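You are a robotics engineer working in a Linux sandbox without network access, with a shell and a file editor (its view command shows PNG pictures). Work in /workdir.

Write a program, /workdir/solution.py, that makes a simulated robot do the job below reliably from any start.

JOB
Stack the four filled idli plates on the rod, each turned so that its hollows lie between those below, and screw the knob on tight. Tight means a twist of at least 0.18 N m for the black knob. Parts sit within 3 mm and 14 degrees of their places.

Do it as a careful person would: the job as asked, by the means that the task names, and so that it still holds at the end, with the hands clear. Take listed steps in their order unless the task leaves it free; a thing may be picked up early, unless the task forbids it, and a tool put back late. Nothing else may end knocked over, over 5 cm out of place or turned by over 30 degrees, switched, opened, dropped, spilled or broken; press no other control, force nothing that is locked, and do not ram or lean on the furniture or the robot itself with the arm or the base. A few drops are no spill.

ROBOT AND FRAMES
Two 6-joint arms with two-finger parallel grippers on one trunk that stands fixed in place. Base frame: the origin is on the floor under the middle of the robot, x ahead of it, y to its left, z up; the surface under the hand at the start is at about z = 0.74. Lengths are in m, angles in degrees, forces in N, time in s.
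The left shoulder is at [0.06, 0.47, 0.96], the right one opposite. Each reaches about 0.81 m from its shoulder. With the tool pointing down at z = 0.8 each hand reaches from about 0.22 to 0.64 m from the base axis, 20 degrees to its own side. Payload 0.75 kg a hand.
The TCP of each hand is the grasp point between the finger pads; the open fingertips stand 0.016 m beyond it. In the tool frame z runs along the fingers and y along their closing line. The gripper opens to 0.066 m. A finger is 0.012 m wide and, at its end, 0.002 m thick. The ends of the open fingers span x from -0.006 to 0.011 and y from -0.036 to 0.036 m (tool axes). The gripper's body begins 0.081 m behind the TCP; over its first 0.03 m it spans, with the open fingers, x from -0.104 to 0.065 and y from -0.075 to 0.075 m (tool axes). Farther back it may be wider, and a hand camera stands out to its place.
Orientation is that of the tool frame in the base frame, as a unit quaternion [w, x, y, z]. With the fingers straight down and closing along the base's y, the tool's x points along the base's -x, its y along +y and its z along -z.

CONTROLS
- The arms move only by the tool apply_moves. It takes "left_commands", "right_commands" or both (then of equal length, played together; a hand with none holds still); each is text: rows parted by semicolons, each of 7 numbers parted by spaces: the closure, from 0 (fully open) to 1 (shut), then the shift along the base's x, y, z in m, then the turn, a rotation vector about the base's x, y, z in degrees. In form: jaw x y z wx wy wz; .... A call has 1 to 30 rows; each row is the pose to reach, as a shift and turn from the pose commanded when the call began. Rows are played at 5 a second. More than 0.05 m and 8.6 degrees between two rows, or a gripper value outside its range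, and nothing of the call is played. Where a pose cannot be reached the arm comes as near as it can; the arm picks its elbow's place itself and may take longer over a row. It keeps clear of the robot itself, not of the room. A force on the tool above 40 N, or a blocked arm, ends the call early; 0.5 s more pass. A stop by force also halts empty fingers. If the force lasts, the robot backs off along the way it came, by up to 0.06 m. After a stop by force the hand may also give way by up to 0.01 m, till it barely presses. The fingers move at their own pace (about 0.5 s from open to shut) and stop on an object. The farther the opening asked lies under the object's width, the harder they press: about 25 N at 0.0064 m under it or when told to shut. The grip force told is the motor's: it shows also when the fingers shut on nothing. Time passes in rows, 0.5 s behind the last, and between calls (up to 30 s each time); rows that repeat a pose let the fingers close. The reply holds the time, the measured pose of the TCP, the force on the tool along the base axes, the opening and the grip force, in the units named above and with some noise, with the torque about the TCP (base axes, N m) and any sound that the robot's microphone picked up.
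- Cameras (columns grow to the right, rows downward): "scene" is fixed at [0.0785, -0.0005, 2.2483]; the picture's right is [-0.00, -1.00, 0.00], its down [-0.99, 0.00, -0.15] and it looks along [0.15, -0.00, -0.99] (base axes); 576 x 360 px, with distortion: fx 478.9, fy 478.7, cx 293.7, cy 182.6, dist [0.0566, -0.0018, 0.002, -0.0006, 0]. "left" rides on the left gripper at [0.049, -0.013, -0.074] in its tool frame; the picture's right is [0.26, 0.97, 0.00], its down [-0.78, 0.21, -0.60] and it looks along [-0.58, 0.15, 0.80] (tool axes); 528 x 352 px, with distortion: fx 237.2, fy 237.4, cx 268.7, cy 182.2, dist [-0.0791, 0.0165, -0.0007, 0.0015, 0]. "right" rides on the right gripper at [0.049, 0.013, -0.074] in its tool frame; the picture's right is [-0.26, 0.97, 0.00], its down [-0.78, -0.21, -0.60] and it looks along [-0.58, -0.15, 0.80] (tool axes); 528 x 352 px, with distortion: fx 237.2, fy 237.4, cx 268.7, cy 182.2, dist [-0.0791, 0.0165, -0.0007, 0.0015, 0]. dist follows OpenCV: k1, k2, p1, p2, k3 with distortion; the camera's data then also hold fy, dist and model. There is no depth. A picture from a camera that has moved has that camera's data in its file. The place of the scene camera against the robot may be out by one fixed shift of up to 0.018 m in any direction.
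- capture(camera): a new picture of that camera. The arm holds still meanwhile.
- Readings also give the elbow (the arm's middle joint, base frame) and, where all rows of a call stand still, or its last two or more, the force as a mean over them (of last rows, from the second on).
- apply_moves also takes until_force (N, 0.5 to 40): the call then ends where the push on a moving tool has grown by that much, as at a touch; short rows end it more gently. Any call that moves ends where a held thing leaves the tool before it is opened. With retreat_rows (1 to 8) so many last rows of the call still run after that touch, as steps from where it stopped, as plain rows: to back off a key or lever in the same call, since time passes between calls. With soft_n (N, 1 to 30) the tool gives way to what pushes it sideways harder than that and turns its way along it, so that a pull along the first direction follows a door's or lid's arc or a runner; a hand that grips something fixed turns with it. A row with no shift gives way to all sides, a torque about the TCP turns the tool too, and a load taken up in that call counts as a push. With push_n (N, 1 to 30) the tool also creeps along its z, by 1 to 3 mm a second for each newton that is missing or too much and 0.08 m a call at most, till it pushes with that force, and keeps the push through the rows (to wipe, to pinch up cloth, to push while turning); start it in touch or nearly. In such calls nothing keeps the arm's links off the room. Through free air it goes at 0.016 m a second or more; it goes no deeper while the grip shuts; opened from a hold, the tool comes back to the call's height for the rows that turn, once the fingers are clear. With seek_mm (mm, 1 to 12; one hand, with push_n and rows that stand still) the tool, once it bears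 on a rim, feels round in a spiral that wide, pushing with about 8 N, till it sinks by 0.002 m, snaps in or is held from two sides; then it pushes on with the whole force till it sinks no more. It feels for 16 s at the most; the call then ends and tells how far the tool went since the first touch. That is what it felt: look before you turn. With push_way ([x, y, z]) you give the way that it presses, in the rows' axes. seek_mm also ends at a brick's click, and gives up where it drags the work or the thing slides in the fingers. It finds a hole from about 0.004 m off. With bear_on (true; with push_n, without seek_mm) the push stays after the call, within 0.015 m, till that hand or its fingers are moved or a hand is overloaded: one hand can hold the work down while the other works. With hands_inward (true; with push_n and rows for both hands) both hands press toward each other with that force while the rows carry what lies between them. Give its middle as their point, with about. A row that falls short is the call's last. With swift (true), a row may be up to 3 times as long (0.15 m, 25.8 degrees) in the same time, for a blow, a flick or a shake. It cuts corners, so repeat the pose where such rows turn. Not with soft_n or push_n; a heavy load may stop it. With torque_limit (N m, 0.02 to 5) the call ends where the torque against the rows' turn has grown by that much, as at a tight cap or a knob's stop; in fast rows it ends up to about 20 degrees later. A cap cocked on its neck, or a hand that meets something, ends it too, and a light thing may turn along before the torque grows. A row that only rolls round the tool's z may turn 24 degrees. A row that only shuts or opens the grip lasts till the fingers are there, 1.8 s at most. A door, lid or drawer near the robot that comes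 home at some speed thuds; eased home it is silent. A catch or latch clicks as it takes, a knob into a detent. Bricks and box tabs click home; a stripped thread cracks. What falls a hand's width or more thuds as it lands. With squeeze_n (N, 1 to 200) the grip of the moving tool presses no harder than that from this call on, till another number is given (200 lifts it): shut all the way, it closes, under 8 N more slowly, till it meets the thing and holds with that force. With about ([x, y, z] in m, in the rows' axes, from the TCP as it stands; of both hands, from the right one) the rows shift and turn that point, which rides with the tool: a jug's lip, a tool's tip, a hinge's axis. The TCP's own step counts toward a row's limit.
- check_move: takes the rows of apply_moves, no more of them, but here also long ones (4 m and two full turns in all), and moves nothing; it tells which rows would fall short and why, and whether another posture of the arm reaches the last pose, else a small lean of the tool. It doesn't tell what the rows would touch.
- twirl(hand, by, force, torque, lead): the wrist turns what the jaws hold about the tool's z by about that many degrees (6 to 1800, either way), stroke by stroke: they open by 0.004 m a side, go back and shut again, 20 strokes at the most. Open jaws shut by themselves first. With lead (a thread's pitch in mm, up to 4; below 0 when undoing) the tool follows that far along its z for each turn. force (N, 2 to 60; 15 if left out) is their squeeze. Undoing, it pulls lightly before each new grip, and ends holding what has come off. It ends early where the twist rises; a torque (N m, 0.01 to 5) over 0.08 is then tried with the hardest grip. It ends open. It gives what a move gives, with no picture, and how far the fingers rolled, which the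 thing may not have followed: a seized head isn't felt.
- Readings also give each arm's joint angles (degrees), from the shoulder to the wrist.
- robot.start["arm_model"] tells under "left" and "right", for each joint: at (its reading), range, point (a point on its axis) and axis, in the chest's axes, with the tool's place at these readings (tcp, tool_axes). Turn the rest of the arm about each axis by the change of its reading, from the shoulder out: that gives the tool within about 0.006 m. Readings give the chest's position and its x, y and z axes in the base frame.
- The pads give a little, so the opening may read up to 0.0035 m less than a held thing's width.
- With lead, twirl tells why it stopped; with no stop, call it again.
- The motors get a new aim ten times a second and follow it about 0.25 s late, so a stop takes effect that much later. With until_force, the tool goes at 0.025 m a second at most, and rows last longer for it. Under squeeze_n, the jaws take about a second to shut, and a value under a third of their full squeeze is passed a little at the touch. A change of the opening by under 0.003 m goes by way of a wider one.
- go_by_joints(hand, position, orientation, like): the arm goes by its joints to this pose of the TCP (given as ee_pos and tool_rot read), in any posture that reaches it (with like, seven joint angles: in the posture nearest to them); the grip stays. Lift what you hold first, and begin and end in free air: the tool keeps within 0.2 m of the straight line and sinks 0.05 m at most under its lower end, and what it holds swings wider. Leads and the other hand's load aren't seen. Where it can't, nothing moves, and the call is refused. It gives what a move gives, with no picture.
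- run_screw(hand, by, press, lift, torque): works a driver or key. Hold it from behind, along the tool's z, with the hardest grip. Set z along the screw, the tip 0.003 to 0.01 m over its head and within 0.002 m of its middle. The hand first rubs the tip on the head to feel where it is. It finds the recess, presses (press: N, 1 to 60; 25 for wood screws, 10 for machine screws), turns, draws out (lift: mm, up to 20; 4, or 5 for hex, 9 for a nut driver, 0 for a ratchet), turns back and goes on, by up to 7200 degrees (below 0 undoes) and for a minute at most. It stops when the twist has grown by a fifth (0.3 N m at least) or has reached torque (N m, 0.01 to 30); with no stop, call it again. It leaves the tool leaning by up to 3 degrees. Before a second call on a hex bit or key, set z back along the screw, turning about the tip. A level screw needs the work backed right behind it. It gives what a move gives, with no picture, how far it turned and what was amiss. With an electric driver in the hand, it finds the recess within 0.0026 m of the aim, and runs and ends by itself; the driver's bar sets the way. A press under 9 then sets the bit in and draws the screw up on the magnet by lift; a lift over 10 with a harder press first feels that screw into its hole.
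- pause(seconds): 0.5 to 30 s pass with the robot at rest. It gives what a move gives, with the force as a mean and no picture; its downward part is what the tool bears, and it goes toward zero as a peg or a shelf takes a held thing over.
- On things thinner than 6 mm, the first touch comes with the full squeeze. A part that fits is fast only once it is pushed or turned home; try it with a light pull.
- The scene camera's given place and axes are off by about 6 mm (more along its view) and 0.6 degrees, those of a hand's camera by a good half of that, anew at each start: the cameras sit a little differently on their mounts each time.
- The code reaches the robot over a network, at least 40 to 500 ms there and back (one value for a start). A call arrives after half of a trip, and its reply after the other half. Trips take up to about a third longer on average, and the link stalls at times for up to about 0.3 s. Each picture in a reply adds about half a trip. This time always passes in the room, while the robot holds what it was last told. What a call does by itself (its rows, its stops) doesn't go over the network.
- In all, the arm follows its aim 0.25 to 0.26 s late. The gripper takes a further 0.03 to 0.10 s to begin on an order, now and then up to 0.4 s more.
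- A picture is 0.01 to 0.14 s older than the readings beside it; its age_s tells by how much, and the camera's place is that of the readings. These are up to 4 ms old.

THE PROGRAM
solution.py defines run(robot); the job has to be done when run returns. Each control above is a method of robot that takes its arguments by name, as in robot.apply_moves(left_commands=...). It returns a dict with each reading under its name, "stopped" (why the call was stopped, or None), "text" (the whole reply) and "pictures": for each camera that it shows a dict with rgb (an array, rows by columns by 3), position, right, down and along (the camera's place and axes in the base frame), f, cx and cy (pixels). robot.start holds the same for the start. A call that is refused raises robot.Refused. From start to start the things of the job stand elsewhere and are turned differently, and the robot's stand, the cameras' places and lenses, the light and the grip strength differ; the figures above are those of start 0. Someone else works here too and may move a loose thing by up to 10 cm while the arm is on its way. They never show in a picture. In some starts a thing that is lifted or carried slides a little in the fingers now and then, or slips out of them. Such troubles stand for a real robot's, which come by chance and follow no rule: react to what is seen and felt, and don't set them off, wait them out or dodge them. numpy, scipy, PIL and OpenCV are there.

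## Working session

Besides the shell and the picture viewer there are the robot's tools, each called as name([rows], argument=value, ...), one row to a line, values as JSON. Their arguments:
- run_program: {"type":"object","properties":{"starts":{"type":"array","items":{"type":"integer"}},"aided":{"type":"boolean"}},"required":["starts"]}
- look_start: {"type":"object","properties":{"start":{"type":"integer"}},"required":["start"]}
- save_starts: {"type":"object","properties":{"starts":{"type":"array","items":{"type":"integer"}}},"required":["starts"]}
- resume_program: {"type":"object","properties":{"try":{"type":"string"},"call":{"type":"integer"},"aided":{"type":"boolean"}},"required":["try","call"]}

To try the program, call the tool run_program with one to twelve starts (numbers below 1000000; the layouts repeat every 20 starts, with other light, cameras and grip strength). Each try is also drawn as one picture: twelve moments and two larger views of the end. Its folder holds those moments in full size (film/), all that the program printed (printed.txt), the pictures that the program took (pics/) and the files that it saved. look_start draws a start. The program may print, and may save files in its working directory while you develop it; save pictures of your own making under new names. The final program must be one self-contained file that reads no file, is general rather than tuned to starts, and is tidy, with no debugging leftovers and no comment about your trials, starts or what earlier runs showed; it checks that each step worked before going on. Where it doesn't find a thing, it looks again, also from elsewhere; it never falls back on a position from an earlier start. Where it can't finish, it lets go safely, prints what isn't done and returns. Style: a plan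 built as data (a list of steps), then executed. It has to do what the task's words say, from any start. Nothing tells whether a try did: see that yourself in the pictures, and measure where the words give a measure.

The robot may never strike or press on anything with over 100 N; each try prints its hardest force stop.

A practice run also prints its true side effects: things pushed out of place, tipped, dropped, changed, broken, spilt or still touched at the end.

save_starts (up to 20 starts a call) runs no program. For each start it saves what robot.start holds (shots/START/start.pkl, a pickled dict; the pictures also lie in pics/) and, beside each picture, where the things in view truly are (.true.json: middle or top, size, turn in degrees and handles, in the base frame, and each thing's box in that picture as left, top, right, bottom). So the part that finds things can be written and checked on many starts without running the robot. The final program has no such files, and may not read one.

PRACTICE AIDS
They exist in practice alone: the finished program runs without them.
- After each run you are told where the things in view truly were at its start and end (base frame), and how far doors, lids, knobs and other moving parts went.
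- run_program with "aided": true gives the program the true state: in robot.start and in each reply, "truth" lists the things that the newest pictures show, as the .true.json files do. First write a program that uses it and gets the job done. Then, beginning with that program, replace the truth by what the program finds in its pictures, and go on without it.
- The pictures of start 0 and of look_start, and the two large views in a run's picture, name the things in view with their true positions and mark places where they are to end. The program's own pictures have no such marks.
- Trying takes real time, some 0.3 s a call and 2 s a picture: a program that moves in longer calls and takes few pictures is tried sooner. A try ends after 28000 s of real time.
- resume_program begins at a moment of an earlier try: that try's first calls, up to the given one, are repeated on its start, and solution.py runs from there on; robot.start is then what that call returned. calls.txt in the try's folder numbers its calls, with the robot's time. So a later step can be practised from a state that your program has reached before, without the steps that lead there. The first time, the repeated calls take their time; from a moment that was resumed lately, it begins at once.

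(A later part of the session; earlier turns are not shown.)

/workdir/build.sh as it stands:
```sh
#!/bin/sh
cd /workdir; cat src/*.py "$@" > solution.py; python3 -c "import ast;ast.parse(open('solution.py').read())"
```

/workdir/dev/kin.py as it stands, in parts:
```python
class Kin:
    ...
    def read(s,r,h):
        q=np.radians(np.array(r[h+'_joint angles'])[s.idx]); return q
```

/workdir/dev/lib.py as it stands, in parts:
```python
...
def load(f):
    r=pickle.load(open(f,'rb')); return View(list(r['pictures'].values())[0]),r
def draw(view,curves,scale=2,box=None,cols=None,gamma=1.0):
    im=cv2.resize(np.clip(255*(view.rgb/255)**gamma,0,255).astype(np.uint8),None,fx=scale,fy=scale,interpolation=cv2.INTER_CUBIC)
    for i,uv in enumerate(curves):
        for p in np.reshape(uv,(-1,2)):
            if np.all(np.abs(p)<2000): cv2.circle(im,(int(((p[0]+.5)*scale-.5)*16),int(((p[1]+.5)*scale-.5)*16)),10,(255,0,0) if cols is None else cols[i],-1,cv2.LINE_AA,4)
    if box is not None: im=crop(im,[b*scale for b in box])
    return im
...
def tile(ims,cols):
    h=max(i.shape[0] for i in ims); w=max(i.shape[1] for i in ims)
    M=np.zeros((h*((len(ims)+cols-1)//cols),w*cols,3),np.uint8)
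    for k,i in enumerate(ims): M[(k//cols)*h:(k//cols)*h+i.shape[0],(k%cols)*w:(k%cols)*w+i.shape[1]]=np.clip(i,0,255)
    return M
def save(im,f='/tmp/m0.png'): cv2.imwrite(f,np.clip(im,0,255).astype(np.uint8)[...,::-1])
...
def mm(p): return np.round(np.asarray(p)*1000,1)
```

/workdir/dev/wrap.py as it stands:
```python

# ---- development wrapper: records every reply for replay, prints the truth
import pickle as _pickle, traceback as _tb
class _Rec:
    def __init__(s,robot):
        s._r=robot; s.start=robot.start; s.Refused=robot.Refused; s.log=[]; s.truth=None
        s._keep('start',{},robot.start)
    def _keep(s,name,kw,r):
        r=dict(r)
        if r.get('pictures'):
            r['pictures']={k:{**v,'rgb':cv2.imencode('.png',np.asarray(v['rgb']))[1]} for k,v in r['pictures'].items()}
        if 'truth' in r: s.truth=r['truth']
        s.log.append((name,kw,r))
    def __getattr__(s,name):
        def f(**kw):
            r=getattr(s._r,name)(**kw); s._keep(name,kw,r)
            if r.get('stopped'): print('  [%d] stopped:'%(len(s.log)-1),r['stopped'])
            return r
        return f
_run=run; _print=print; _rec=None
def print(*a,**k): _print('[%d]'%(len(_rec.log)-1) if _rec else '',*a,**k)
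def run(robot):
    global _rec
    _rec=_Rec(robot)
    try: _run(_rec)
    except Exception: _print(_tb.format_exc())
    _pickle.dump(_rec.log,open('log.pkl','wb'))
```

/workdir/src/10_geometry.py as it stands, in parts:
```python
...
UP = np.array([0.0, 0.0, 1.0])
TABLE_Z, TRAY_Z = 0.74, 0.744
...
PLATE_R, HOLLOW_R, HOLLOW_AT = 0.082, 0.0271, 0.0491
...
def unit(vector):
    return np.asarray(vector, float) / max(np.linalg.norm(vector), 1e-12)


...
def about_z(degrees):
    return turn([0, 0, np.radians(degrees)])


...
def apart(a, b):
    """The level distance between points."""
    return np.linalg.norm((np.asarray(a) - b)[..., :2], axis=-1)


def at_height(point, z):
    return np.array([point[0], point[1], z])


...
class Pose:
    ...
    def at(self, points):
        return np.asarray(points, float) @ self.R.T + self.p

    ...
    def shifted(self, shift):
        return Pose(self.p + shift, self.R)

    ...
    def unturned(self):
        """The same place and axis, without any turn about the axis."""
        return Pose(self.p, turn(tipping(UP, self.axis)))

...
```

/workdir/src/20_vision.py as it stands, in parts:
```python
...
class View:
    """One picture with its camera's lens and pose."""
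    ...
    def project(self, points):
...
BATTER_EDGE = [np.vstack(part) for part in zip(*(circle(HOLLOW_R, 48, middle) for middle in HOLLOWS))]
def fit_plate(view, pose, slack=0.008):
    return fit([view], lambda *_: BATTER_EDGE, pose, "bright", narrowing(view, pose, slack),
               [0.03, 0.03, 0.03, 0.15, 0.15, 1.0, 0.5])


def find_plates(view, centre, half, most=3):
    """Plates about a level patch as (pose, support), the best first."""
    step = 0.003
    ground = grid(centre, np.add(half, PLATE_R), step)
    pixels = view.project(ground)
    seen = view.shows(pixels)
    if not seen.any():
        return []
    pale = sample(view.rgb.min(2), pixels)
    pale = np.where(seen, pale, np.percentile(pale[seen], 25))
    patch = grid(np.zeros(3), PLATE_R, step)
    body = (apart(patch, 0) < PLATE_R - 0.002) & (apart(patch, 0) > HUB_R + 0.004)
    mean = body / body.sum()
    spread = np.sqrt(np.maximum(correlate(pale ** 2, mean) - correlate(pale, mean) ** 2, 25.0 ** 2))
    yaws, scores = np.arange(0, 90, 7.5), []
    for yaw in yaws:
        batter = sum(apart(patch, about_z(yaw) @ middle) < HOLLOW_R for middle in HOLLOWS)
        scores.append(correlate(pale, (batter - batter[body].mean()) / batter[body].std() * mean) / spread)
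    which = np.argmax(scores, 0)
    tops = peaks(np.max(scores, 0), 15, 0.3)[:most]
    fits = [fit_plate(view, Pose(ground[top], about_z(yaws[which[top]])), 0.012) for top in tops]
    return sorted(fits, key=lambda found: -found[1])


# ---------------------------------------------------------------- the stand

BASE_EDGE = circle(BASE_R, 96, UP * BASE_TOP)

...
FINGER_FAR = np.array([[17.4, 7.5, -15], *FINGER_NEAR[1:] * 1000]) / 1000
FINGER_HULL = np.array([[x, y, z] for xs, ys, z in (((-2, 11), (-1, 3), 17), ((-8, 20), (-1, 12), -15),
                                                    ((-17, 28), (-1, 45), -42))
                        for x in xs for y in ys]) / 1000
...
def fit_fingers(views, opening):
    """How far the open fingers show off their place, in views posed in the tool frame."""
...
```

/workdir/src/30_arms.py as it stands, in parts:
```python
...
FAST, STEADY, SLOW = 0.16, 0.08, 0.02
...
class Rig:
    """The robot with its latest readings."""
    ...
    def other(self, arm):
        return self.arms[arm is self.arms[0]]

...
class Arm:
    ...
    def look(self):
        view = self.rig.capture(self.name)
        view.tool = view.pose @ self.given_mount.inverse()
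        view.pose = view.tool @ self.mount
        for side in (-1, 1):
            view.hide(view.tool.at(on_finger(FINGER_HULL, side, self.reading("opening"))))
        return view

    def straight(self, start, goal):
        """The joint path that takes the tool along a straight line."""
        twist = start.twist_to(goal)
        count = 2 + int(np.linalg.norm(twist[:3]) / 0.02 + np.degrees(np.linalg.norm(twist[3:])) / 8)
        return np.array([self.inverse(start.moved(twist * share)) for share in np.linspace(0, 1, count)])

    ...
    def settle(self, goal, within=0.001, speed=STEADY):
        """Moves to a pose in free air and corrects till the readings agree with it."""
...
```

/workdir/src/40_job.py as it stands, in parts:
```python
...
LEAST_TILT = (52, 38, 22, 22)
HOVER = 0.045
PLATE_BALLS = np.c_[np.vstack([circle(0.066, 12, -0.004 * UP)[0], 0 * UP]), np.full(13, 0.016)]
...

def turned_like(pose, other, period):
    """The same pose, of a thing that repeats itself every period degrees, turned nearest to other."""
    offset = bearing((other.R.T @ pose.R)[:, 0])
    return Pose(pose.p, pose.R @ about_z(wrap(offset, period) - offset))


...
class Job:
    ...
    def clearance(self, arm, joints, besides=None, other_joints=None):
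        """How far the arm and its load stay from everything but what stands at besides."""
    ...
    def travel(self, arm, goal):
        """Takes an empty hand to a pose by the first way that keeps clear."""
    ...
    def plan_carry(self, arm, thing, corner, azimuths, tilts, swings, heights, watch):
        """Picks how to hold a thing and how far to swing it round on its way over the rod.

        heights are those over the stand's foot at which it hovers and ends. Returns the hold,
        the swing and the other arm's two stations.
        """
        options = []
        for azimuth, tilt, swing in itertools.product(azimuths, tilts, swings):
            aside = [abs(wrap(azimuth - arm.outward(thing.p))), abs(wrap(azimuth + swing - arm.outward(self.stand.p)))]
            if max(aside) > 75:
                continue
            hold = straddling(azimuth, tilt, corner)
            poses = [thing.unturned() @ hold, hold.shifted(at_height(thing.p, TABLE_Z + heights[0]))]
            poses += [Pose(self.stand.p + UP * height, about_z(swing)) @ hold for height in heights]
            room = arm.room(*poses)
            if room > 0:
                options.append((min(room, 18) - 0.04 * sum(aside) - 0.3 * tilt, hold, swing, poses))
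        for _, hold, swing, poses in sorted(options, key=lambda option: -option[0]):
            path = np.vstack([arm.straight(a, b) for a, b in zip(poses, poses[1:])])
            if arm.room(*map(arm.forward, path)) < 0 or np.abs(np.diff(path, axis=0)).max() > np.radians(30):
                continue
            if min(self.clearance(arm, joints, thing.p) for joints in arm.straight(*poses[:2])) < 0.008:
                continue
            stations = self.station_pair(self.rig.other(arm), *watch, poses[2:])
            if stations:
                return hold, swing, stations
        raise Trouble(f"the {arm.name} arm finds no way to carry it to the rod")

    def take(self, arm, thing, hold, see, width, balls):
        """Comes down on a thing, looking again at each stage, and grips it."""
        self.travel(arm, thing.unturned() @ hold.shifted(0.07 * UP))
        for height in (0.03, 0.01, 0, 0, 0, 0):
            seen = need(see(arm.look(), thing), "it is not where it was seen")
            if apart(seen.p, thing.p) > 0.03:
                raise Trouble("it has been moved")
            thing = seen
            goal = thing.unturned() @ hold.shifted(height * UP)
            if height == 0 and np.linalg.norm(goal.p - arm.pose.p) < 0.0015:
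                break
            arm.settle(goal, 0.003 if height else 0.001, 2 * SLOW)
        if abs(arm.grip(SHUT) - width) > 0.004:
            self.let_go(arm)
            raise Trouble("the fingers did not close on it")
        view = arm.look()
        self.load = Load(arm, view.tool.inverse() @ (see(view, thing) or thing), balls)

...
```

```bash
cd /workdir; cat >> dev/lib.py <<'E'
def read_log(run):
    f=glob.glob(f'/workdir/runs/{run}*/log.pkl')[0]; L=pickle.load(open(f,'rb'))
    for n,kw,r in L:
        for v in (r.get('pictures') or {}).values(): v['rgb']=cv2.imdecode(v['rgb'],cv2.IMREAD_COLOR)
    return L
class EndOfLog(BaseException): pass
class Replay:
    class Refused(Exception): pass
    def __init__(s,L,upto=None): s.L=L; s.start=L[0][2]; s.i=0; s.upto=upto or len(L)-1
    def __getattr__(s,name):
        def f(**kw):
            s.i+=1
            if s.i>s.upto or s.L[s.i][0]!=name: raise EndOfLog(f'call {s.i}: wanted {name}')
            return s.L[s.i][2]
        return f
def truth_at(L,i,name):
    while 'truth' not in L[i][2]: i-=1
    return [t for t in L[i][2]['truth'] if name in t['name']]
def view_at(L,i):
    """the View of call i as the program saw it"""
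    if not hasattr(view_at,'c') or view_at.c[0] is not L:
        g=Rig(Replay(L))
        for a in g.arms:
            vs=[View(L[0][2]['pictures'][a.name])]+[View(r['pictures'][a.name]) for n,kw,r in L if n=='capture' and kw['camera']==a.name][:1]
            for v in vs: v.pose=a.given_mount
            a.mount=a.given_mount.shifted(-fit_fingers(vs,0.066)[0])
        view_at.c=(L,g)
    g=view_at.c[1]; cam=L[i][1]['camera']
    if cam=='scene': return View(L[i][2]['pictures'][cam])
    j=i
    while 'left_ee_pos' not in L[j][2]: j-=1
    g.readings=L[j][2]; g.robot.i=i-1
    return g.arms[cam=='right'].look()
def shots(L): return [(i,kw['camera']) for i,(n,kw,r) in enumerate(L) if n=='capture']
E
python3 - <<'E'
exec(open('/workdir/dev/lib.py').read())
L=read_log('009'); print(shots(L))
ims=[]
for i,c in shots(L)[-2:]:
    v=view_at(L,i); F=find_plates(v,np.array([0.379,0.249,0.758]),0.06); print([(mm(p.p),round(p.tilt,1),round(g,2)) for p,g in F])
    v.rgb[...,2]+=60*v.hidden
    ims.append(draw(v,[v.project(p.at(BATTER_EDGE[0])) for p,g in F[:1]],1.5))
print(truth_at(L,len(L)-1,'plate'))
save(tile(ims,2))
E
```

```text
[(3, 'left'), (7, 'right'), (9, 'scene'), (11, 'left'), (13, 'left'), (31, 'scene'), (33, 'left'), (35, 'left')]
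[(array([379.7, 254.6, 757.5]), np.float64(2.4), np.float64(0.99)), (array([362.8, 187.4, 754.8]), np.float64(2.4), np.float64(0.7)), (array([312.4, 271.5, 756.7]), np.float64(2.4), np.float64(0.56))]
[(array([369.2, 250.5, 753.7]), np.float64(1.7), np.float64(0.54)), (array([368.3, 166.7, 752. ]), np.float64(1.7), np.float64(0.29)), (array([405.7, 165.1, 758.4]), np.float64(8.5), np.float64(0.11))]
[{'name': 'idli plate', 'centre': [0.368, 0.448, 0.762], 'size': [0.164, 0.164, 0.036], 'yaw': 103.0, 'tilt': 0, 'foot_top_z': [0.744, 0.78]}, {'name': 'idli plate', 'centre': [0.379, 0.249, 0.762], 'size': [0.164, 0.164, 0.036], 'yaw': 125.0, 'tilt': 0, 'foot_top_z': [0.744, 0.78]}, {'name': 'idli plate', 'centre': [0.393, -0.171, 0.762], 'size': [0.164, 0.164, 0.036], 'yaw': 156.0, 'tilt': 0, 'foot_top_z': [0.744, 0.78]}, {'name': 'idli plate', 'centre': [0.403, -0.37, 0.762], 'size': [0.164, 0.164, 0.036], 'yaw': 114.0, 'tilt': 0, 'foot_top_z': [0.744, 0.78]}]
```

View /tmp/m0.png

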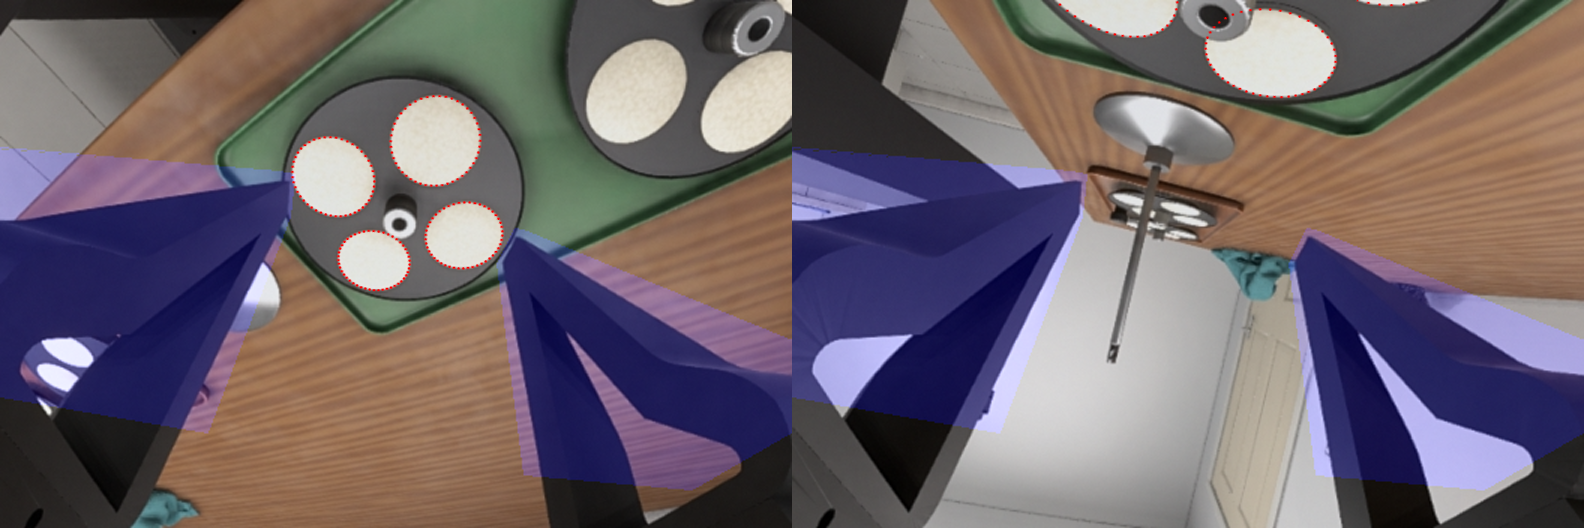

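```bash
cd /workdir; python3 - <<'E'
s=open('src/20_vision.py').read()
s=s.replace('''    fits = [fit_plate(view, Pose(ground[top], about_z(yaws[which[top]])), 0.012) for top in tops]
    return sorted(fits, key=lambda found: -found[1])
''','''    fits = [fit_plate(view, Pose(ground[top], about_z(yaws[which[top]])), 0.012) for top in tops]
    found = []
    for pose, support in sorted(fits, key=lambda one: -one[1]):
        if all(apart(pose.p, other.p) > PLATE_R or abs(pose.p[2] - other.p[2]) > 0.06 for other, _ in found):
            found.append((pose, support))
    return found
''')
s=s.replace("((-17, 28), (-1, 45), -42))","((-17, 28), (-1, 38), -52))").replace("((-8, 20), (-1, 12), -15)","((-8, 19), (-1, 9), -15)")
open('src/20_vision.py','w').write(s)
s=open('src/40_job.py').read()
s=s.replace('''        self.travel(arm, thing.unturned() @ hold.shifted(0.07 * UP))
        for height in (0.03, 0.01, 0, 0, 0, 0):''','''        self.travel(arm, thing.unturned() @ backed_off(arm, hold, APPROACH))
        for distance in (0.04, 0.012, 0, 0, 0, 0):''')
s=s.replace('''            goal = thing.unturned() @ hold.shifted(height * UP)
            if height == 0 and np''','''            goal = thing.unturned() @ backed_off(arm, hold, distance)
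            if distance == 0 and np''')
s=s.replace("arm.settle(goal, 0.003 if height else 0.001, 2 * SLOW)","arm.settle(goal, 0.003 if distance else 0.001, 2 * SLOW)")
s=s.replace('''def turned_like(''','''def backed_off(arm, hold, distance):
    """A hold drawn back along the camera's line of sight, and a little up."""
    return hold.shifted(distance * unit(unit(hold.at(arm.mount.p)) + 0.2 * UP))


def turned_like(''')
s=s.replace("HOVER = 0.045","APPROACH, HOVER = 0.09, 0.045")
s=s.replace('''            poses = [thing.unturned() @ hold, hold.shifted(at_height(thing.p, TABLE_Z + heights[0]))]
''','''            poses = [thing.unturned() @ backed_off(arm, hold, APPROACH), thing.unturned() @ hold,
                     hold.shifted(at_height(thing.p, TABLE_Z + heights[0]))]
''')
s=s.replace("""            if min(self.clearance(arm, joints, thing.p) for joints in arm.straight(*poses[:2])) < 0.008:""","""            if min(self.clearance(arm, joints, thing.p) for joints in path[:len(path) // 2]) < 0.008:""")
s=s.replace("""            path = np.vstack([arm.straight(a, b) for a, b in zip(poses, poses[1:])])
            if arm.room""","""            legs = [arm.straight(a, b) for a, b in zip(poses, poses[1:])]
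            path = np.vstack(legs)
            if arm.room""").replace("for joints in path[:len(path) // 2])","for joints in np.vstack(legs[:2]))").replace("*watch, poses[2:])","*watch, poses[3:])")
open('src/40_job.py','w').write(s)
E
./build.sh dev/wrap.py
```

```text
(no output)
```

run_program(starts=[4], aided=true)

```text
start 4: the program ran to its end; ended at 135 s after 93 calls; force stops 0; side effects: idli plate is still touched; picture: runs/010_start4/film.png
truly, at the start (base frame, m): idli stand rod middle [0.519, 0.038, 0.835], turned -97.0 degrees; idli plate middle [0.368, 0.448, 0.762], turned 103.0 degrees; idli plate middle [0.379, 0.249, 0.762], turned 125.0 degrees; idli plate middle [0.393, -0.171, 0.762], turned 156.0 degrees; idli plate middle [0.403, -0.37, 0.762], turned 114.0 degrees; black knob middle [0.326, -0.274, 0.76], turned 93.0 degrees; long brown tray middle [0.398, -0.271, 0.746], turned -87.0 degrees; long green tray middle [0.374, 0.349, 0.746], turned -87.0 degrees
truly, at the end (base frame, m): idli stand rod middle [0.371, 0.062, 0.835], turned -96.0 degrees; idli plate middle [0.368, 0.448, 0.762], turned 103.0 degrees; idli plate middle [0.371, 0.062, 0.788], turned 137.0 degrees; idli plate middle [0.393, -0.171, 0.762], turned 156.0 degrees; idli plate middle [0.403, -0.37, 0.762], turned 114.0 degrees; long green tray middle [0.374, 0.349, 0.746], turned -87.0 degrees; long brown tray middle [0.398, -0.271, 0.746], turned -87.0 degrees
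[0] == check the hand cameras 0.0
[8] == find the stand and the plates 16.9
[9] == bring the stand within reach 16.9
[31] == stack plate 1 56.6
[56] ROD [1.4 3.2] 0.7
[56]   local [-14.7  -4.2 -80.4] [-6.6  1.6] 43.3
[58] ROD [-0.4 -3.6] 0.54
[58]   local [ -8.2  -0.4 -71.2] [-4.3  2. ] 42.1
[58]   fused [ -7.1  -5.7 -75.4] [-3.9  0.6]
[60]   steer 181.0 [  0.3   1.5 179.5] [-0.   0.1  0.3] [0.8, 1.6, 1.0]
[69]   steer 162.0 [  0.6   0.2 161.5] [-0.2 -0.2  0.1] [5.6, -7.6, -6.1]
[71]   steer 148.0 [  1.7   1.1 155.4] [-0.4 -0.5  0.4] [1.8, -0.5, 3.7]
[73]   steer 148.0 [  0.6   1.  147.7] [ 0.  -0.3  0. ] [-6.1, 4.5, 1.1]
[75]   steer 136.0 [  0.5   0.6 134.5] [ 0.3 -0.1  0.1] [2.0, -2.5, 3.1]
[77]   steer 114.0 [  1.    1.7 112.2] [ 0.4 -0.1  0.2] [1.7, -2.0, 2.9]
[79]   steer 92.0 [ 1.4  1.9 91.5] [ 0.1 -0.   0.3] [2.3, -1.5, 3.4]
[81]   steer 70.0 [ 1.7  2.1 66.7] [0.2 0.  0.5] [0.7, -1.3, 2.6]
[83]   steer 48.0 [ 0.1  2.1 46.7] [ 0.1 -0.1 -0.3] [-0.3, 1.6, 3.4]
[85]   steer 26.0 [-0.4  2.1 25. ] [ 0.1  0.2 -0.1] [-3.6, 3.2, 4.1]
[87]   steer 4.0 [0.  1.2 4.9] [-0.2 -0.1  0.1] [-4.3, 6.0, 5.7]
[89]   steer -3.0 [-0.8 -2.1  4.6] [-0.2 -0.1 -0.3] [-8.5, 9.6, 13.6]
[91]   steer -3.0 [-1.2 -3.4  4.5] [-0.2 -0.1 -0.8] [0.7, 2.1, 13.8]
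[93]   steer -3.0 [-1.2 -3.5  4.6] [-0.2 -0.2 -0.9] [1.5, 1.8, 18.4]
Traceback (most recent call last):
  File "solution.py", line 1121, in run
    try: _run(_rec)
         ~~~~^^^^^^
  File "solution.py", line 1096, in run
    step(job, *arguments)
    ~~~~^^^^^^^^^^^^^^^^^
  File "solution.py", line 1008, in stack_plate
    seen = self.lower_plate(observer, seen, seat, ROD_TOP + HUB_FOOT - plate_height(place))
  File "solution.py", line 1078, in lower_plate
    raise Trouble("the plate does not go down the rod")
<run_path>.Trouble: the plate does not go down the rod
```

```bash
cd /workdir && ls -la . src dev && cat build.sh && wc -l src/*.py && cat src/10_geometry.py
```

```text
.:
total 92
drwxr-xr-x  8 agent agent  4096 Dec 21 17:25 .
drwxr-xr-x 22 root  root   4096 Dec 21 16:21 ..
-rwxr-xr-x  1 agent agent   118 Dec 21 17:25 build.sh
drwxr-xr-x  2 agent agent  4096 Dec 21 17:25 dev
drwxr-xr-x  2 agent agent  4096 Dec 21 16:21 pics
drwxr-xr-x 12 agent agent  4096 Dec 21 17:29 runs
drwxr-xr-x 22 agent agent  4096 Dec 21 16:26 shots
-rw-r--r--  1 agent agent 54098 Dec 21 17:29 solution.py
drwxr-xr-x  2 agent agent  4096 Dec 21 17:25 src
drwxr-xr-x  3 agent agent  4096 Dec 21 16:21 start0

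dev:
total 96
drwxr-xr-x 2 agent agent 4096 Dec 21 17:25 .
drwxr-xr-x 8 agent agent 4096 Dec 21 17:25 ..
-rw-r--r-- 1 agent agent  450 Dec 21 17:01 aid.py
-rw-r--r-- 1 agent agent   86 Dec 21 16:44 all.py
-rw-r--r-- 1 agent agent 2422 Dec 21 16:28 base.py
-rw-r--r-- 1 agent agent 1307 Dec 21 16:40 dbg.py
-rw-r--r-- 1 agent agent 1557 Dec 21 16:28 e1.py
-rw-r--r-- 1 agent agent 1010 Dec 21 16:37 e2.py
-rw-r--r-- 1 agent agent 1800 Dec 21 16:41 e3.py
-rw-r--r-- 1 agent agent 2405 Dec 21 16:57 e4.py
-rw-r--r-- 1 agent agent 1349 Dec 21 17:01 e5.py
-rw-r--r-- 1 agent agent 1341 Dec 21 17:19 finger.pkl
-rw-r--r-- 1 agent agent 1589 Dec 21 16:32 fit1.py
-rw-r--r-- 1 agent agent 3460 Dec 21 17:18 fitfinger.py
-rw-r--r-- 1 agent agent  822 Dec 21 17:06 jl.py
-rw-r--r-- 1 agent agent 1959 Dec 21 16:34 kin.py
-rw-r--r-- 1 agent agent 3125 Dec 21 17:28 lib.py
-rw-r--r-- 1 agent agent  506 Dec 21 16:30 mont.py
-rw-r--r-- 1 agent agent  739 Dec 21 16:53 recam.py
-rw-r--r-- 1 agent agent 1706 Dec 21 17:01 rig2.py
-rw-r--r-- 1 agent agent 6982 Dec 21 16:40 vis.py
-rw-r--r-- 1 agent agent 2768 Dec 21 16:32 vis0.py
-rw-r--r-- 1 agent agent 1073 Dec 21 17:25 wrap.py

src:
total 68
drwxr-xr-x 2 agent agent  4096 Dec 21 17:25 .
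drwxr-xr-x 8 agent agent  4096 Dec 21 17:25 ..
-rw-r--r-- 1 agent agent  3827 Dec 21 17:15 10_geometry.py
-rw-r--r-- 1 agent agent 15021 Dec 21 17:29 20_vision.py
-rw-r--r-- 1 agent agent  9151 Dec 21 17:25 30_arms.py
-rw-r--r-- 1 agent agent 24524 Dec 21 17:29 40_job.py
-rw-r--r-- 1 agent agent   502 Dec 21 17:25 50_plan.py
#!/bin/sh
cd /workdir; cat src/*.py "$@" > solution.py; python3 -c "import ast;ast.parse(open('solution.py').read())"
  131 src/10_geometry.py
  303 src/20_vision.py
  185 src/30_arms.py
  461 src/40_job.py
   16 src/50_plan.py
 1096 total
"""Stack four filled idli plates on their rod, staggered, and screw the knob on tight.

The arms are soft and read their pose some millimetres off, so every fine move is
steered by what the hand cameras see of one thing relative to another.
Lengths are in metres; angles are in degrees, except in twists (shift, rotation vector).
"""
import itertools

import cv2
import numpy as np
from scipy import ndimage
from scipy.spatial.transform import Rotation

UP = np.array([0.0, 0.0, 1.0])
TABLE_Z, TRAY_Z = 0.74, 0.744

# A plate's origin is the middle of its batter's surface.
PLATE_R, HOLLOW_R, HOLLOW_AT = 0.082, 0.0271, 0.0491
HUB_R, HUB_TOP, HUB_FOOT = 0.0105, 0.022, 0.014
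PLATE_PITCH = HUB_TOP + HUB_FOOT
PLATES, STAGGER = 4, 45.0
# The stand's origin and the knob's are the middle of their undersides.
BASE_R, BASE_TOP, COLLAR_TOP, ROD_R, ROD_TOP = 0.058, 0.003, 0.034, 0.004, 0.19
STEM_R, STEM_TOP, HEAD_R, HEAD_TOP, KNOB_TOP, KNOB_SIDES = 0.011, 0.018, 0.016, 0.030, 0.033, 10


class Trouble(Exception):
    """A step did not come out as it should."""


# ---------------------------------------------------------------- geometry

def unit(vector):
    return np.asarray(vector, float) / max(np.linalg.norm(vector), 1e-12)


def turn(vector):
    return cv2.Rodrigues(np.asarray(vector, float))[0]


def about_y(degrees):
    return turn([0, np.radians(degrees), 0])


def about_z(degrees):
    return turn([0, 0, np.radians(degrees)])


def heading(degrees):
    return about_z(degrees)[:, 0]


def bearing(vector):
    return np.degrees(np.arctan2(vector[1], vector[0]))


def wrap(angle, period=360.0):
    return (angle + period / 2) % period - period / 2


def apart(a, b):
    """The level distance between points."""
    return np.linalg.norm((np.asarray(a) - b)[..., :2], axis=-1)


def at_height(point, z):
    return np.array([point[0], point[1], z])


def tipping(a, b):
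    """The rotation vector that takes direction a to direction b."""
    normal = np.cross(a, b)
    return unit(normal) * np.arctan2(np.linalg.norm(normal), np.dot(a, b))


def leaning(azimuth, tilt):
    """A tool that points down and leans by tilt toward the azimuth, its camera underneath."""
    return about_z(azimuth) @ about_y(180 - tilt)


def circle(radius, count, centre=(0, 0, 0)):
    """Points on a level circle, and its direction there."""
    angles = np.arange(count) * 2 * np.pi / count
    out = np.stack([np.cos(angles), np.sin(angles), 0 * angles], 1)
    return out * radius + centre, np.cross(UP, out)


def grid(centre, half, step):
    xs, ys = (np.arange(-round(h / step), round(h / step) + 1) * step for h in np.broadcast_to(half, 2))
    x, y = np.meshgrid(xs, ys, indexing="ij")
    return np.stack([x, y, 0 * x], -1) + centre


class Pose:
    def __init__(self, p, R=np.eye(3)):
        self.p, self.R = np.array(p, float), np.array(R, float)

    def __matmul__(self, other):
        return Pose(self.at(other.p), self.R @ other.R)

    def at(self, points):
        return np.asarray(points, float) @ self.R.T + self.p

    def inverse(self):
        return Pose(-self.R.T @ self.p, self.R.T)

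    def shifted(self, shift):
        return Pose(self.p + shift, self.R)

    def moved(self, twist):
        return Pose(self.p + twist[:3], turn(twist[3:6]) @ self.R)

    def twist_to(self, other):
        return np.r_[other.p - self.p, Rotation.from_matrix(other.R @ self.R.T).as_rotvec()]

    def unturned(self):
        """The same place and axis, without any turn about the axis."""
        return Pose(self.p, turn(tipping(UP, self.axis)))

    @property
    def axis(self):
        return self.R[:, 2]

    @property
    def yaw(self):
        return bearing((self.unturned().R.T @ self.R)[:, 0])

    @property
    def tilt(self):
        return np.degrees(np.arccos(np.clip(self.axis[2], -1, 1)))
```

```bash
cd /workdir && cat src/20_vision.py
```

```text
# ---------------------------------------------------------------- cameras

class View:
    """One picture with its camera's lens and pose."""

    def __init__(self, picture):
        self.rgb = np.asarray(picture["rgb"], np.float32)
        self.tone = 100 * np.log(self.rgb + 25)
        u, _, vt = np.linalg.svd(np.array([picture[k] for k in ("right", "down", "along")], float).T)
        self.pose = Pose(picture["position"], u @ vt)
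        self.focal = np.array([picture["f"], picture.get("fy", picture["f"])])
        self.centre = np.array([picture["cx"], picture["cy"]])
        self.dist = np.array(picture.get("dist", np.zeros(5)), float)
        self.hidden = np.zeros(self.rgb.shape[:2], np.float32)

    def project(self, points):
        local = (np.asarray(points, float) - self.pose.p) @ self.pose.R
        x, y = (local[..., i] / np.maximum(local[..., 2], 1e-3) for i in (0, 1))
        k1, k2, p1, p2, k3 = self.dist
        r2 = np.minimum(x * x + y * y, 3.0)
        gain = 1 + r2 * (k1 + r2 * (k2 + r2 * k3))
        bent = [x * gain + 2 * p1 * x * y + p2 * (r2 + 2 * x * x),
                y * gain + p1 * (r2 + 2 * y * y) + 2 * p2 * x * y]
        return np.stack(bent, -1) * self.focal + self.centre

    def shows(self, pixels, margin=2):
        size = np.array(self.hidden.shape[::-1])
        inside = ((pixels >= margin) & (pixels <= size - 1 - margin)).all(-1)
        return inside & (sample(self.hidden, pixels) < 0.5)

    def hide(self, corners):
        """Marks what lies behind a convex body as not seen."""
        hull = cv2.convexHull(np.round(self.project(corners)).astype(np.int32))
        cv2.fillConvexPoly(self.hidden, hull, 1.0)

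    def pixel_size(self, point):
        return np.linalg.norm(point - self.pose.p) / self.focal[0]

    def edge_pixels(self, points, tangents):
        """Where an outline lies in the picture, and its outward normal there."""
        pixels = self.project(points)
        along = self.project(points + 1e-4 * tangents) - pixels
        normals = np.stack([-along[:, 1], along[:, 0]], 1)
        return pixels, normals / (np.linalg.norm(normals, axis=1, keepdims=True) + 1e-12)


def sample(image, pixels):
    table = np.asarray(pixels, np.float32).reshape(-1, pixels.shape[-2], 2)
    values = cv2.remap(image, table, None, cv2.INTER_LINEAR, borderMode=cv2.BORDER_REPLICATE)
    return values.reshape(pixels.shape[:-1] + image.shape[2:])


def correlate(image, kernel):
    return cv2.filter2D(image.astype(np.float32), -1, kernel.astype(np.float32),
                        borderType=cv2.BORDER_REPLICATE)


def peaks(score, spacing, least):
    tops = np.argwhere((score == ndimage.maximum_filter(score, spacing)) & (score > least))
    return sorted(map(tuple, tops), key=lambda top: -score[top])


def find_edges(view, pixels, normals, reach, inside):
    """The sharpest step along each normal: its offset in pixels and its strength."""
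    steps = np.arange(-reach - 1.5, reach + 1.51, 0.5)
    image = view.rgb if inside == "bright" else view.tone
    line = sample(image, pixels[:, None] + steps[:, None] * normals[:, None])
    fall = ndimage.gaussian_filter1d(line[:, :-2] - line[:, 2:], 1.0, axis=1)
    size = np.sqrt((fall ** 2).mean(2))
    fall = {"bright": fall.mean(2), "dark": size * np.sign(-fall[..., 0]), "any": size}[inside]
    top = fall[:, 1:-1].argmax(1) + 1
    a, b, c = (fall[np.arange(len(top)), top + k] for k in (-1, 0, 1))
    offset = steps[1:-1][top] + 0.25 * np.clip((a - c) / np.minimum(a - 2 * b + c, -1e-6), -2, 2)
    return offset, b * (b >= np.maximum(a, c)) * view.shows(pixels)


def fit(views, outline, pose, inside, reaches, freedom):
    """Moves a pose till its outline lies on the edges in the views.

    freedom tells how far each part of the twist may plausibly go and, last, by how many
    pixels glare may swell the outline. Returns the pose and the share of the outline in
    sight that was found.
    """
    guess, swell, stiffness = pose, 0.0, 1 / np.asarray(freedom, float)
    for reach in reaches:
        marks = []
        for view in views:
            points, tangents = outline(view, pose)
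            pixels, normals = view.edge_pixels(pose.at(points), tangents @ pose.R.T)
            offset, strength = find_edges(view, pixels, normals, reach, inside)
            least = max(12.0, 0.4 * np.percentile(strength, 85)) if inside == "bright" else 4.0
            marks.append((view, points, pixels + offset[:, None] * normals, normals,
                          strength > least, view.shows(pixels)))
        found, in_sight = (np.concatenate([mark[k] for mark in marks]) for k in (4, 5))

        def misses(trial):
            return np.concatenate([((view.project(trial.at(points)) - edges) * normals).sum(1)
                                   for view, points, edges, normals, _, _ in marks]) + swell

        for _ in range(4):
            miss = misses(pose)
            slopes = np.stack([(misses(pose.moved(d)) - miss) / 1e-5 for d in np.eye(6) * 1e-5]
                              + [np.ones(len(miss))], 1)
            weight = found / (1 + (miss / max(0.3, reach / 5)) ** 2) / max(1, reach / 2) ** 2
            normal = slopes.T @ (slopes * weight[:, None]) + np.diag(stiffness ** 2)
            pull = slopes.T @ (weight * miss) + stiffness ** 2 * np.r_[guess.twist_to(pose), swell]
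            step = -np.linalg.solve(normal, pull)
            pose, swell = pose.moved(step), swell + step[6]
    return pose, (found & (np.abs(miss) < 0.8)).sum() / max(in_sight.sum(), 0.6 * len(miss))


def narrowing(view, pose, slack):
    """Search reaches in pixels that close in on a thing which may be off by slack."""
    widest = np.clip(slack / view.pixel_size(pose.p), 2, 16)
    return np.r_[np.round(np.geomspace(widest, 2, 6)), 2]


def ring_score(view, centre, half, radius, step):
    """For each place on a level patch, how much of a ring about it shows as an edge."""
    ground = grid(centre, np.add(half, radius), step)
    pixels = view.project(ground)
    flat = cv2.GaussianBlur(sample(view.tone, pixels), (0, 0), 1.0)
    dx, dy = np.gradient(flat, axis=(0, 1))
    seen, score, spokes = view.shows(pixels), 0.0, circle(1.0, 36)[0]
    for x, y, _ in spokes:
        across, along = (np.sqrt((d ** 2).mean(2)) for d in (dx * x + dy * y, dy * x - dx * y))
        edge = np.clip((across - 1.5 * along) / 8, 0, 1) * seen
        score = score + ndimage.shift(edge, -np.array([x, y]) * radius / step, order=1)
    return ground, score / len(spokes)


# ---------------------------------------------------------------- plates

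HOLLOWS = circle(HOLLOW_AT, 4)[0]
BATTER_EDGE = [np.vstack(part) for part in zip(*(circle(HOLLOW_R, 48, middle) for middle in HOLLOWS))]


def fit_plate(view, pose, slack=0.008):
    return fit([view], lambda *_: BATTER_EDGE, pose, "bright", narrowing(view, pose, slack),
               [0.03, 0.03, 0.03, 0.15, 0.15, 1.0, 0.5])


def find_plates(view, centre, half, most=3):
    """Plates about a level patch as (pose, support), the best first."""
    step = 0.003
    ground = grid(centre, np.add(half, PLATE_R), step)
    pixels = view.project(ground)
    seen = view.shows(pixels)
    if not seen.any():
        return []
    pale = sample(view.rgb.min(2), pixels)
    pale = np.where(seen, pale, np.percentile(pale[seen], 25))
    patch = grid(np.zeros(3), PLATE_R, step)
    body = (apart(patch, 0) < PLATE_R - 0.002) & (apart(patch, 0) > HUB_R + 0.004)
    mean = body / body.sum()
    spread = np.sqrt(np.maximum(correlate(pale ** 2, mean) - correlate(pale, mean) ** 2, 25.0 ** 2))
    yaws, scores = np.arange(0, 90, 7.5), []
    for yaw in yaws:
        batter = sum(apart(patch, about_z(yaw) @ middle) < HOLLOW_R for middle in HOLLOWS)
        scores.append(correlate(pale, (batter - batter[body].mean()) / batter[body].std() * mean) / spread)
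    which = np.argmax(scores, 0)
    tops = peaks(np.max(scores, 0), 15, 0.3)[:most]
    fits = [fit_plate(view, Pose(ground[top], about_z(yaws[which[top]])), 0.012) for top in tops]
    found = []
    for pose, support in sorted(fits, key=lambda one: -one[1]):
        if all(apart(pose.p, other.p) > PLATE_R or abs(pose.p[2] - other.p[2]) > 0.06 for other, _ in found):
            found.append((pose, support))
    return found


# ---------------------------------------------------------------- the stand

BASE_EDGE = circle(BASE_R, 96, UP * BASE_TOP)


def fit_base(view, pose, slack=0.008):
    return fit([view], lambda *_: BASE_EDGE, pose, "any", narrowing(view, pose, slack),
               [0.03, 0.03, 0.01, 0.02, 0.02, 1e-3, 0.1])


def find_stands(view, centre, half, most=3):
    """Stands about a level patch as (pose, support), the best first."""
    ground, score = ring_score(view, centre, half, BASE_R, 0.003)
    fits = [fit_base(view, Pose(ground[top])) for top in peaks(score, 9, 0.15)[:most]]
    return sorted(fits, key=lambda found: -found[1])


def sight_rod(view, stand, low, high, slack, lean):
    """Finds the rod's two sides between two heights, up to slack and lean off the given pose.

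    Returns the direction across the line of sight, the rod's offset along it at both
    heights, and how plainly it shows.
    """
    across = unit(np.cross(stand.axis, stand.p - view.pose.p))
    pixel = view.pixel_size(stand.at(UP * high))
    step, heights = pixel / 4, np.linspace(low, high, 48)
    leans = np.linspace(-1, 1, 2 * int(np.radians(lean) * (high - low) / step) + 3) * np.radians(lean)
    offsets = np.arange(-slack, slack + step, step)
    wide = slack + 2 * ROD_R + np.radians(lean) * (high - low)
    columns = np.arange(-wide, wide + step, step)
    pixels = view.project(stand.at(heights[:, None] * UP)[:, None] + columns[:, None] * across)
    strip = ndimage.gaussian_filter(sample(view.tone, pixels), (1.0, 2.0, 0))
    edge = np.sqrt((np.gradient(strip, axis=1) ** 2).mean(2)) * view.shows(pixels)
    edge = edge / (edge + 3.0)
    middles = offsets[None, :, None] + leans[:, None, None] * (heights - heights.mean())
    rows = np.broadcast_to(np.arange(len(heights)), middles.shape)
    left, right = (ndimage.map_coordinates(edge, [rows, (middles + side + wide) / step], order=1).mean(2)
                   for side in (-ROD_R, ROD_R))
    score = np.sqrt(left * right)
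    best = np.unravel_index(score.argmax(), score.shape)
    return across, middles[best][[0, -1]], score[best]


# ---------------------------------------------------------------- the knob

KNOB_STEM = np.vstack([circle(STEM_R, 24, UP * z)[0] for z in (0, STEM_TOP)])
KNOB_HEAD = np.vstack([circle(radius, KNOB_SIDES, UP * z)[0] for radius, z in
                       ((HEAD_R, STEM_TOP), (HEAD_R, HEAD_TOP), (0.6 * HEAD_R, 0.032), (0.0, KNOB_TOP))])


def knob_outline(view, pose):
    """The outline of head and stem together as the view sees it, in the knob's frame."""
    solids = (KNOB_STEM, KNOB_HEAD)
    flats = [view.project(pose.at(solid)).astype(np.float32) for solid in solids]
    spacing = 2.0 * view.pixel_size(pose.p)
    points, tangents = [], []
    for solid, flat, other in zip(solids, flats, flats[::-1]):
        corners = solid[cv2.convexHull(flat, clockwise=True, returnPoints=False)[:, 0]]
        cover = cv2.convexHull(other)
        for a, b in zip(corners, np.roll(corners, -1, 0)):
            count = max(1, round(np.linalg.norm(b - a) / spacing))
            along = a + np.outer((np.arange(count) + 0.5) / count, b - a)
            for point, pixel in zip(along, view.project(pose.at(along))):
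                if cv2.pointPolygonTest(cover, tuple(map(float, pixel)), True) < -1:
                    points.append(point)
                    tangents.append(unit(b - a))
    return np.reshape(points or [UP], (-1, 3)), np.reshape(tangents or [UP], (-1, 3))


def fit_knob(views, pose, slack=0.004, sway=0.01):
    return fit(views, knob_outline, pose, "dark", narrowing(views[0], pose, slack),
               [0.01, 0.01, 0.01, sway, sway, 0.5, 0.02])


def dark_spots(view, centre, half):
    """Places on a level patch where a dark round thing of the knob's size stands, best first."""
    step = 0.002
    middle = UP * (STEM_TOP + HEAD_TOP) / 2
    ground, ring = ring_score(view, centre + middle, half, HEAD_R, step)
    pixels = view.project(ground)
    tone = sample(view.tone.max(2), pixels)
    patch = apart(grid(np.zeros(3), 0.026, step), 0)
    disc, round_it = patch < HEAD_R - 0.002, (patch > HEAD_R + 0.005) & (patch < 0.026)
    darker = correlate(tone, round_it / round_it.sum() - disc / disc.sum())
    score = np.sqrt(np.tanh(np.maximum(darker, 0) / 40) * ndimage.gaussian_filter(ring, 1)) * view.shows(pixels)
    return [(Pose(ground[top] - middle), score[top]) for top in peaks(score, 11, 0.25)]


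def find_knobs(view, centre, half, most=3):
    """Upright knobs about a level patch as (pose, support), the best first."""
    fits = [fit_knob([view], Pose(spot.p, about_z(yaw)), 0.008)
            for spot, _ in dark_spots(view, centre, half)[:most] for yaw in (0, 12, 24)]
    return sorted(fits, key=lambda found: -found[1])


# ---------------------------------------------------------------- the fingers

# Corners of a finger's outline in the tool frame, y counted from its inner face.
FINGER_NEAR = np.array([[18.8, 5.5, -15], [9.75, 0, 16.1], [-0.65, 0, 16.15], [-7.25, 0, -15]]) / 1000
FINGER_FAR = np.array([[17.4, 7.5, -15], *FINGER_NEAR[1:] * 1000]) / 1000
FINGER_HULL = np.array([[x, y, z] for xs, ys, z in (((-2, 11), (-1, 3), 17), ((-8, 19), (-1, 9), -15),
                                                    ((-17, 28), (-1, 38), -52))
                        for x in xs for y in ys]) / 1000
PAD_GIVE = 0.0006


def on_finger(points, side, opening):
    return (points + [0, opening / 2 + PAD_GIVE, 0]) * [1, side, 1]


def fit_fingers(views, opening):
    """How far the open fingers show off their place, in views posed in the tool frame."""
    near = np.sign(views[0].pose.p[1])
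    points, tangents = [], []
    for corners, side in ((FINGER_NEAR, near), (FINGER_FAR, -near)):
        corners = on_finger(corners, side, opening)
        for a, b, count, end in zip(corners, corners[1:], (14, 8, 14), (0.08, 0.2, 0.08)):
            points += [a + (b - a) * share for share in np.linspace(end, 1 - end, count)]
            tangents += [unit(b - a) * side] * count
    points, tangents = np.array(points), np.array(tangents)
    shifts = np.array(list(itertools.product(np.arange(-12, 13) / 1000, repeat=3)))
    score = 0.0
    for view in views:
        tone = cv2.GaussianBlur(view.tone.mean(2), (0, 0), 1.2)
        normals = view.edge_pixels(points, tangents)[1]
        pixels = view.project(points + shifts[:, None])
        rise = sample(tone, pixels + 2 * normals) - sample(tone, pixels - 2 * normals)
        score = score + np.clip(rise, -30, 30).mean(1)
    pose, support = fit(views, lambda *_: (points, tangents), Pose(shifts[score.argmax()]), "dark",
                        (4, 3, 3, 2, 2), [0.01] * 3 + [1e-5] * 3 + [0.01])
    return pose.p, support
```

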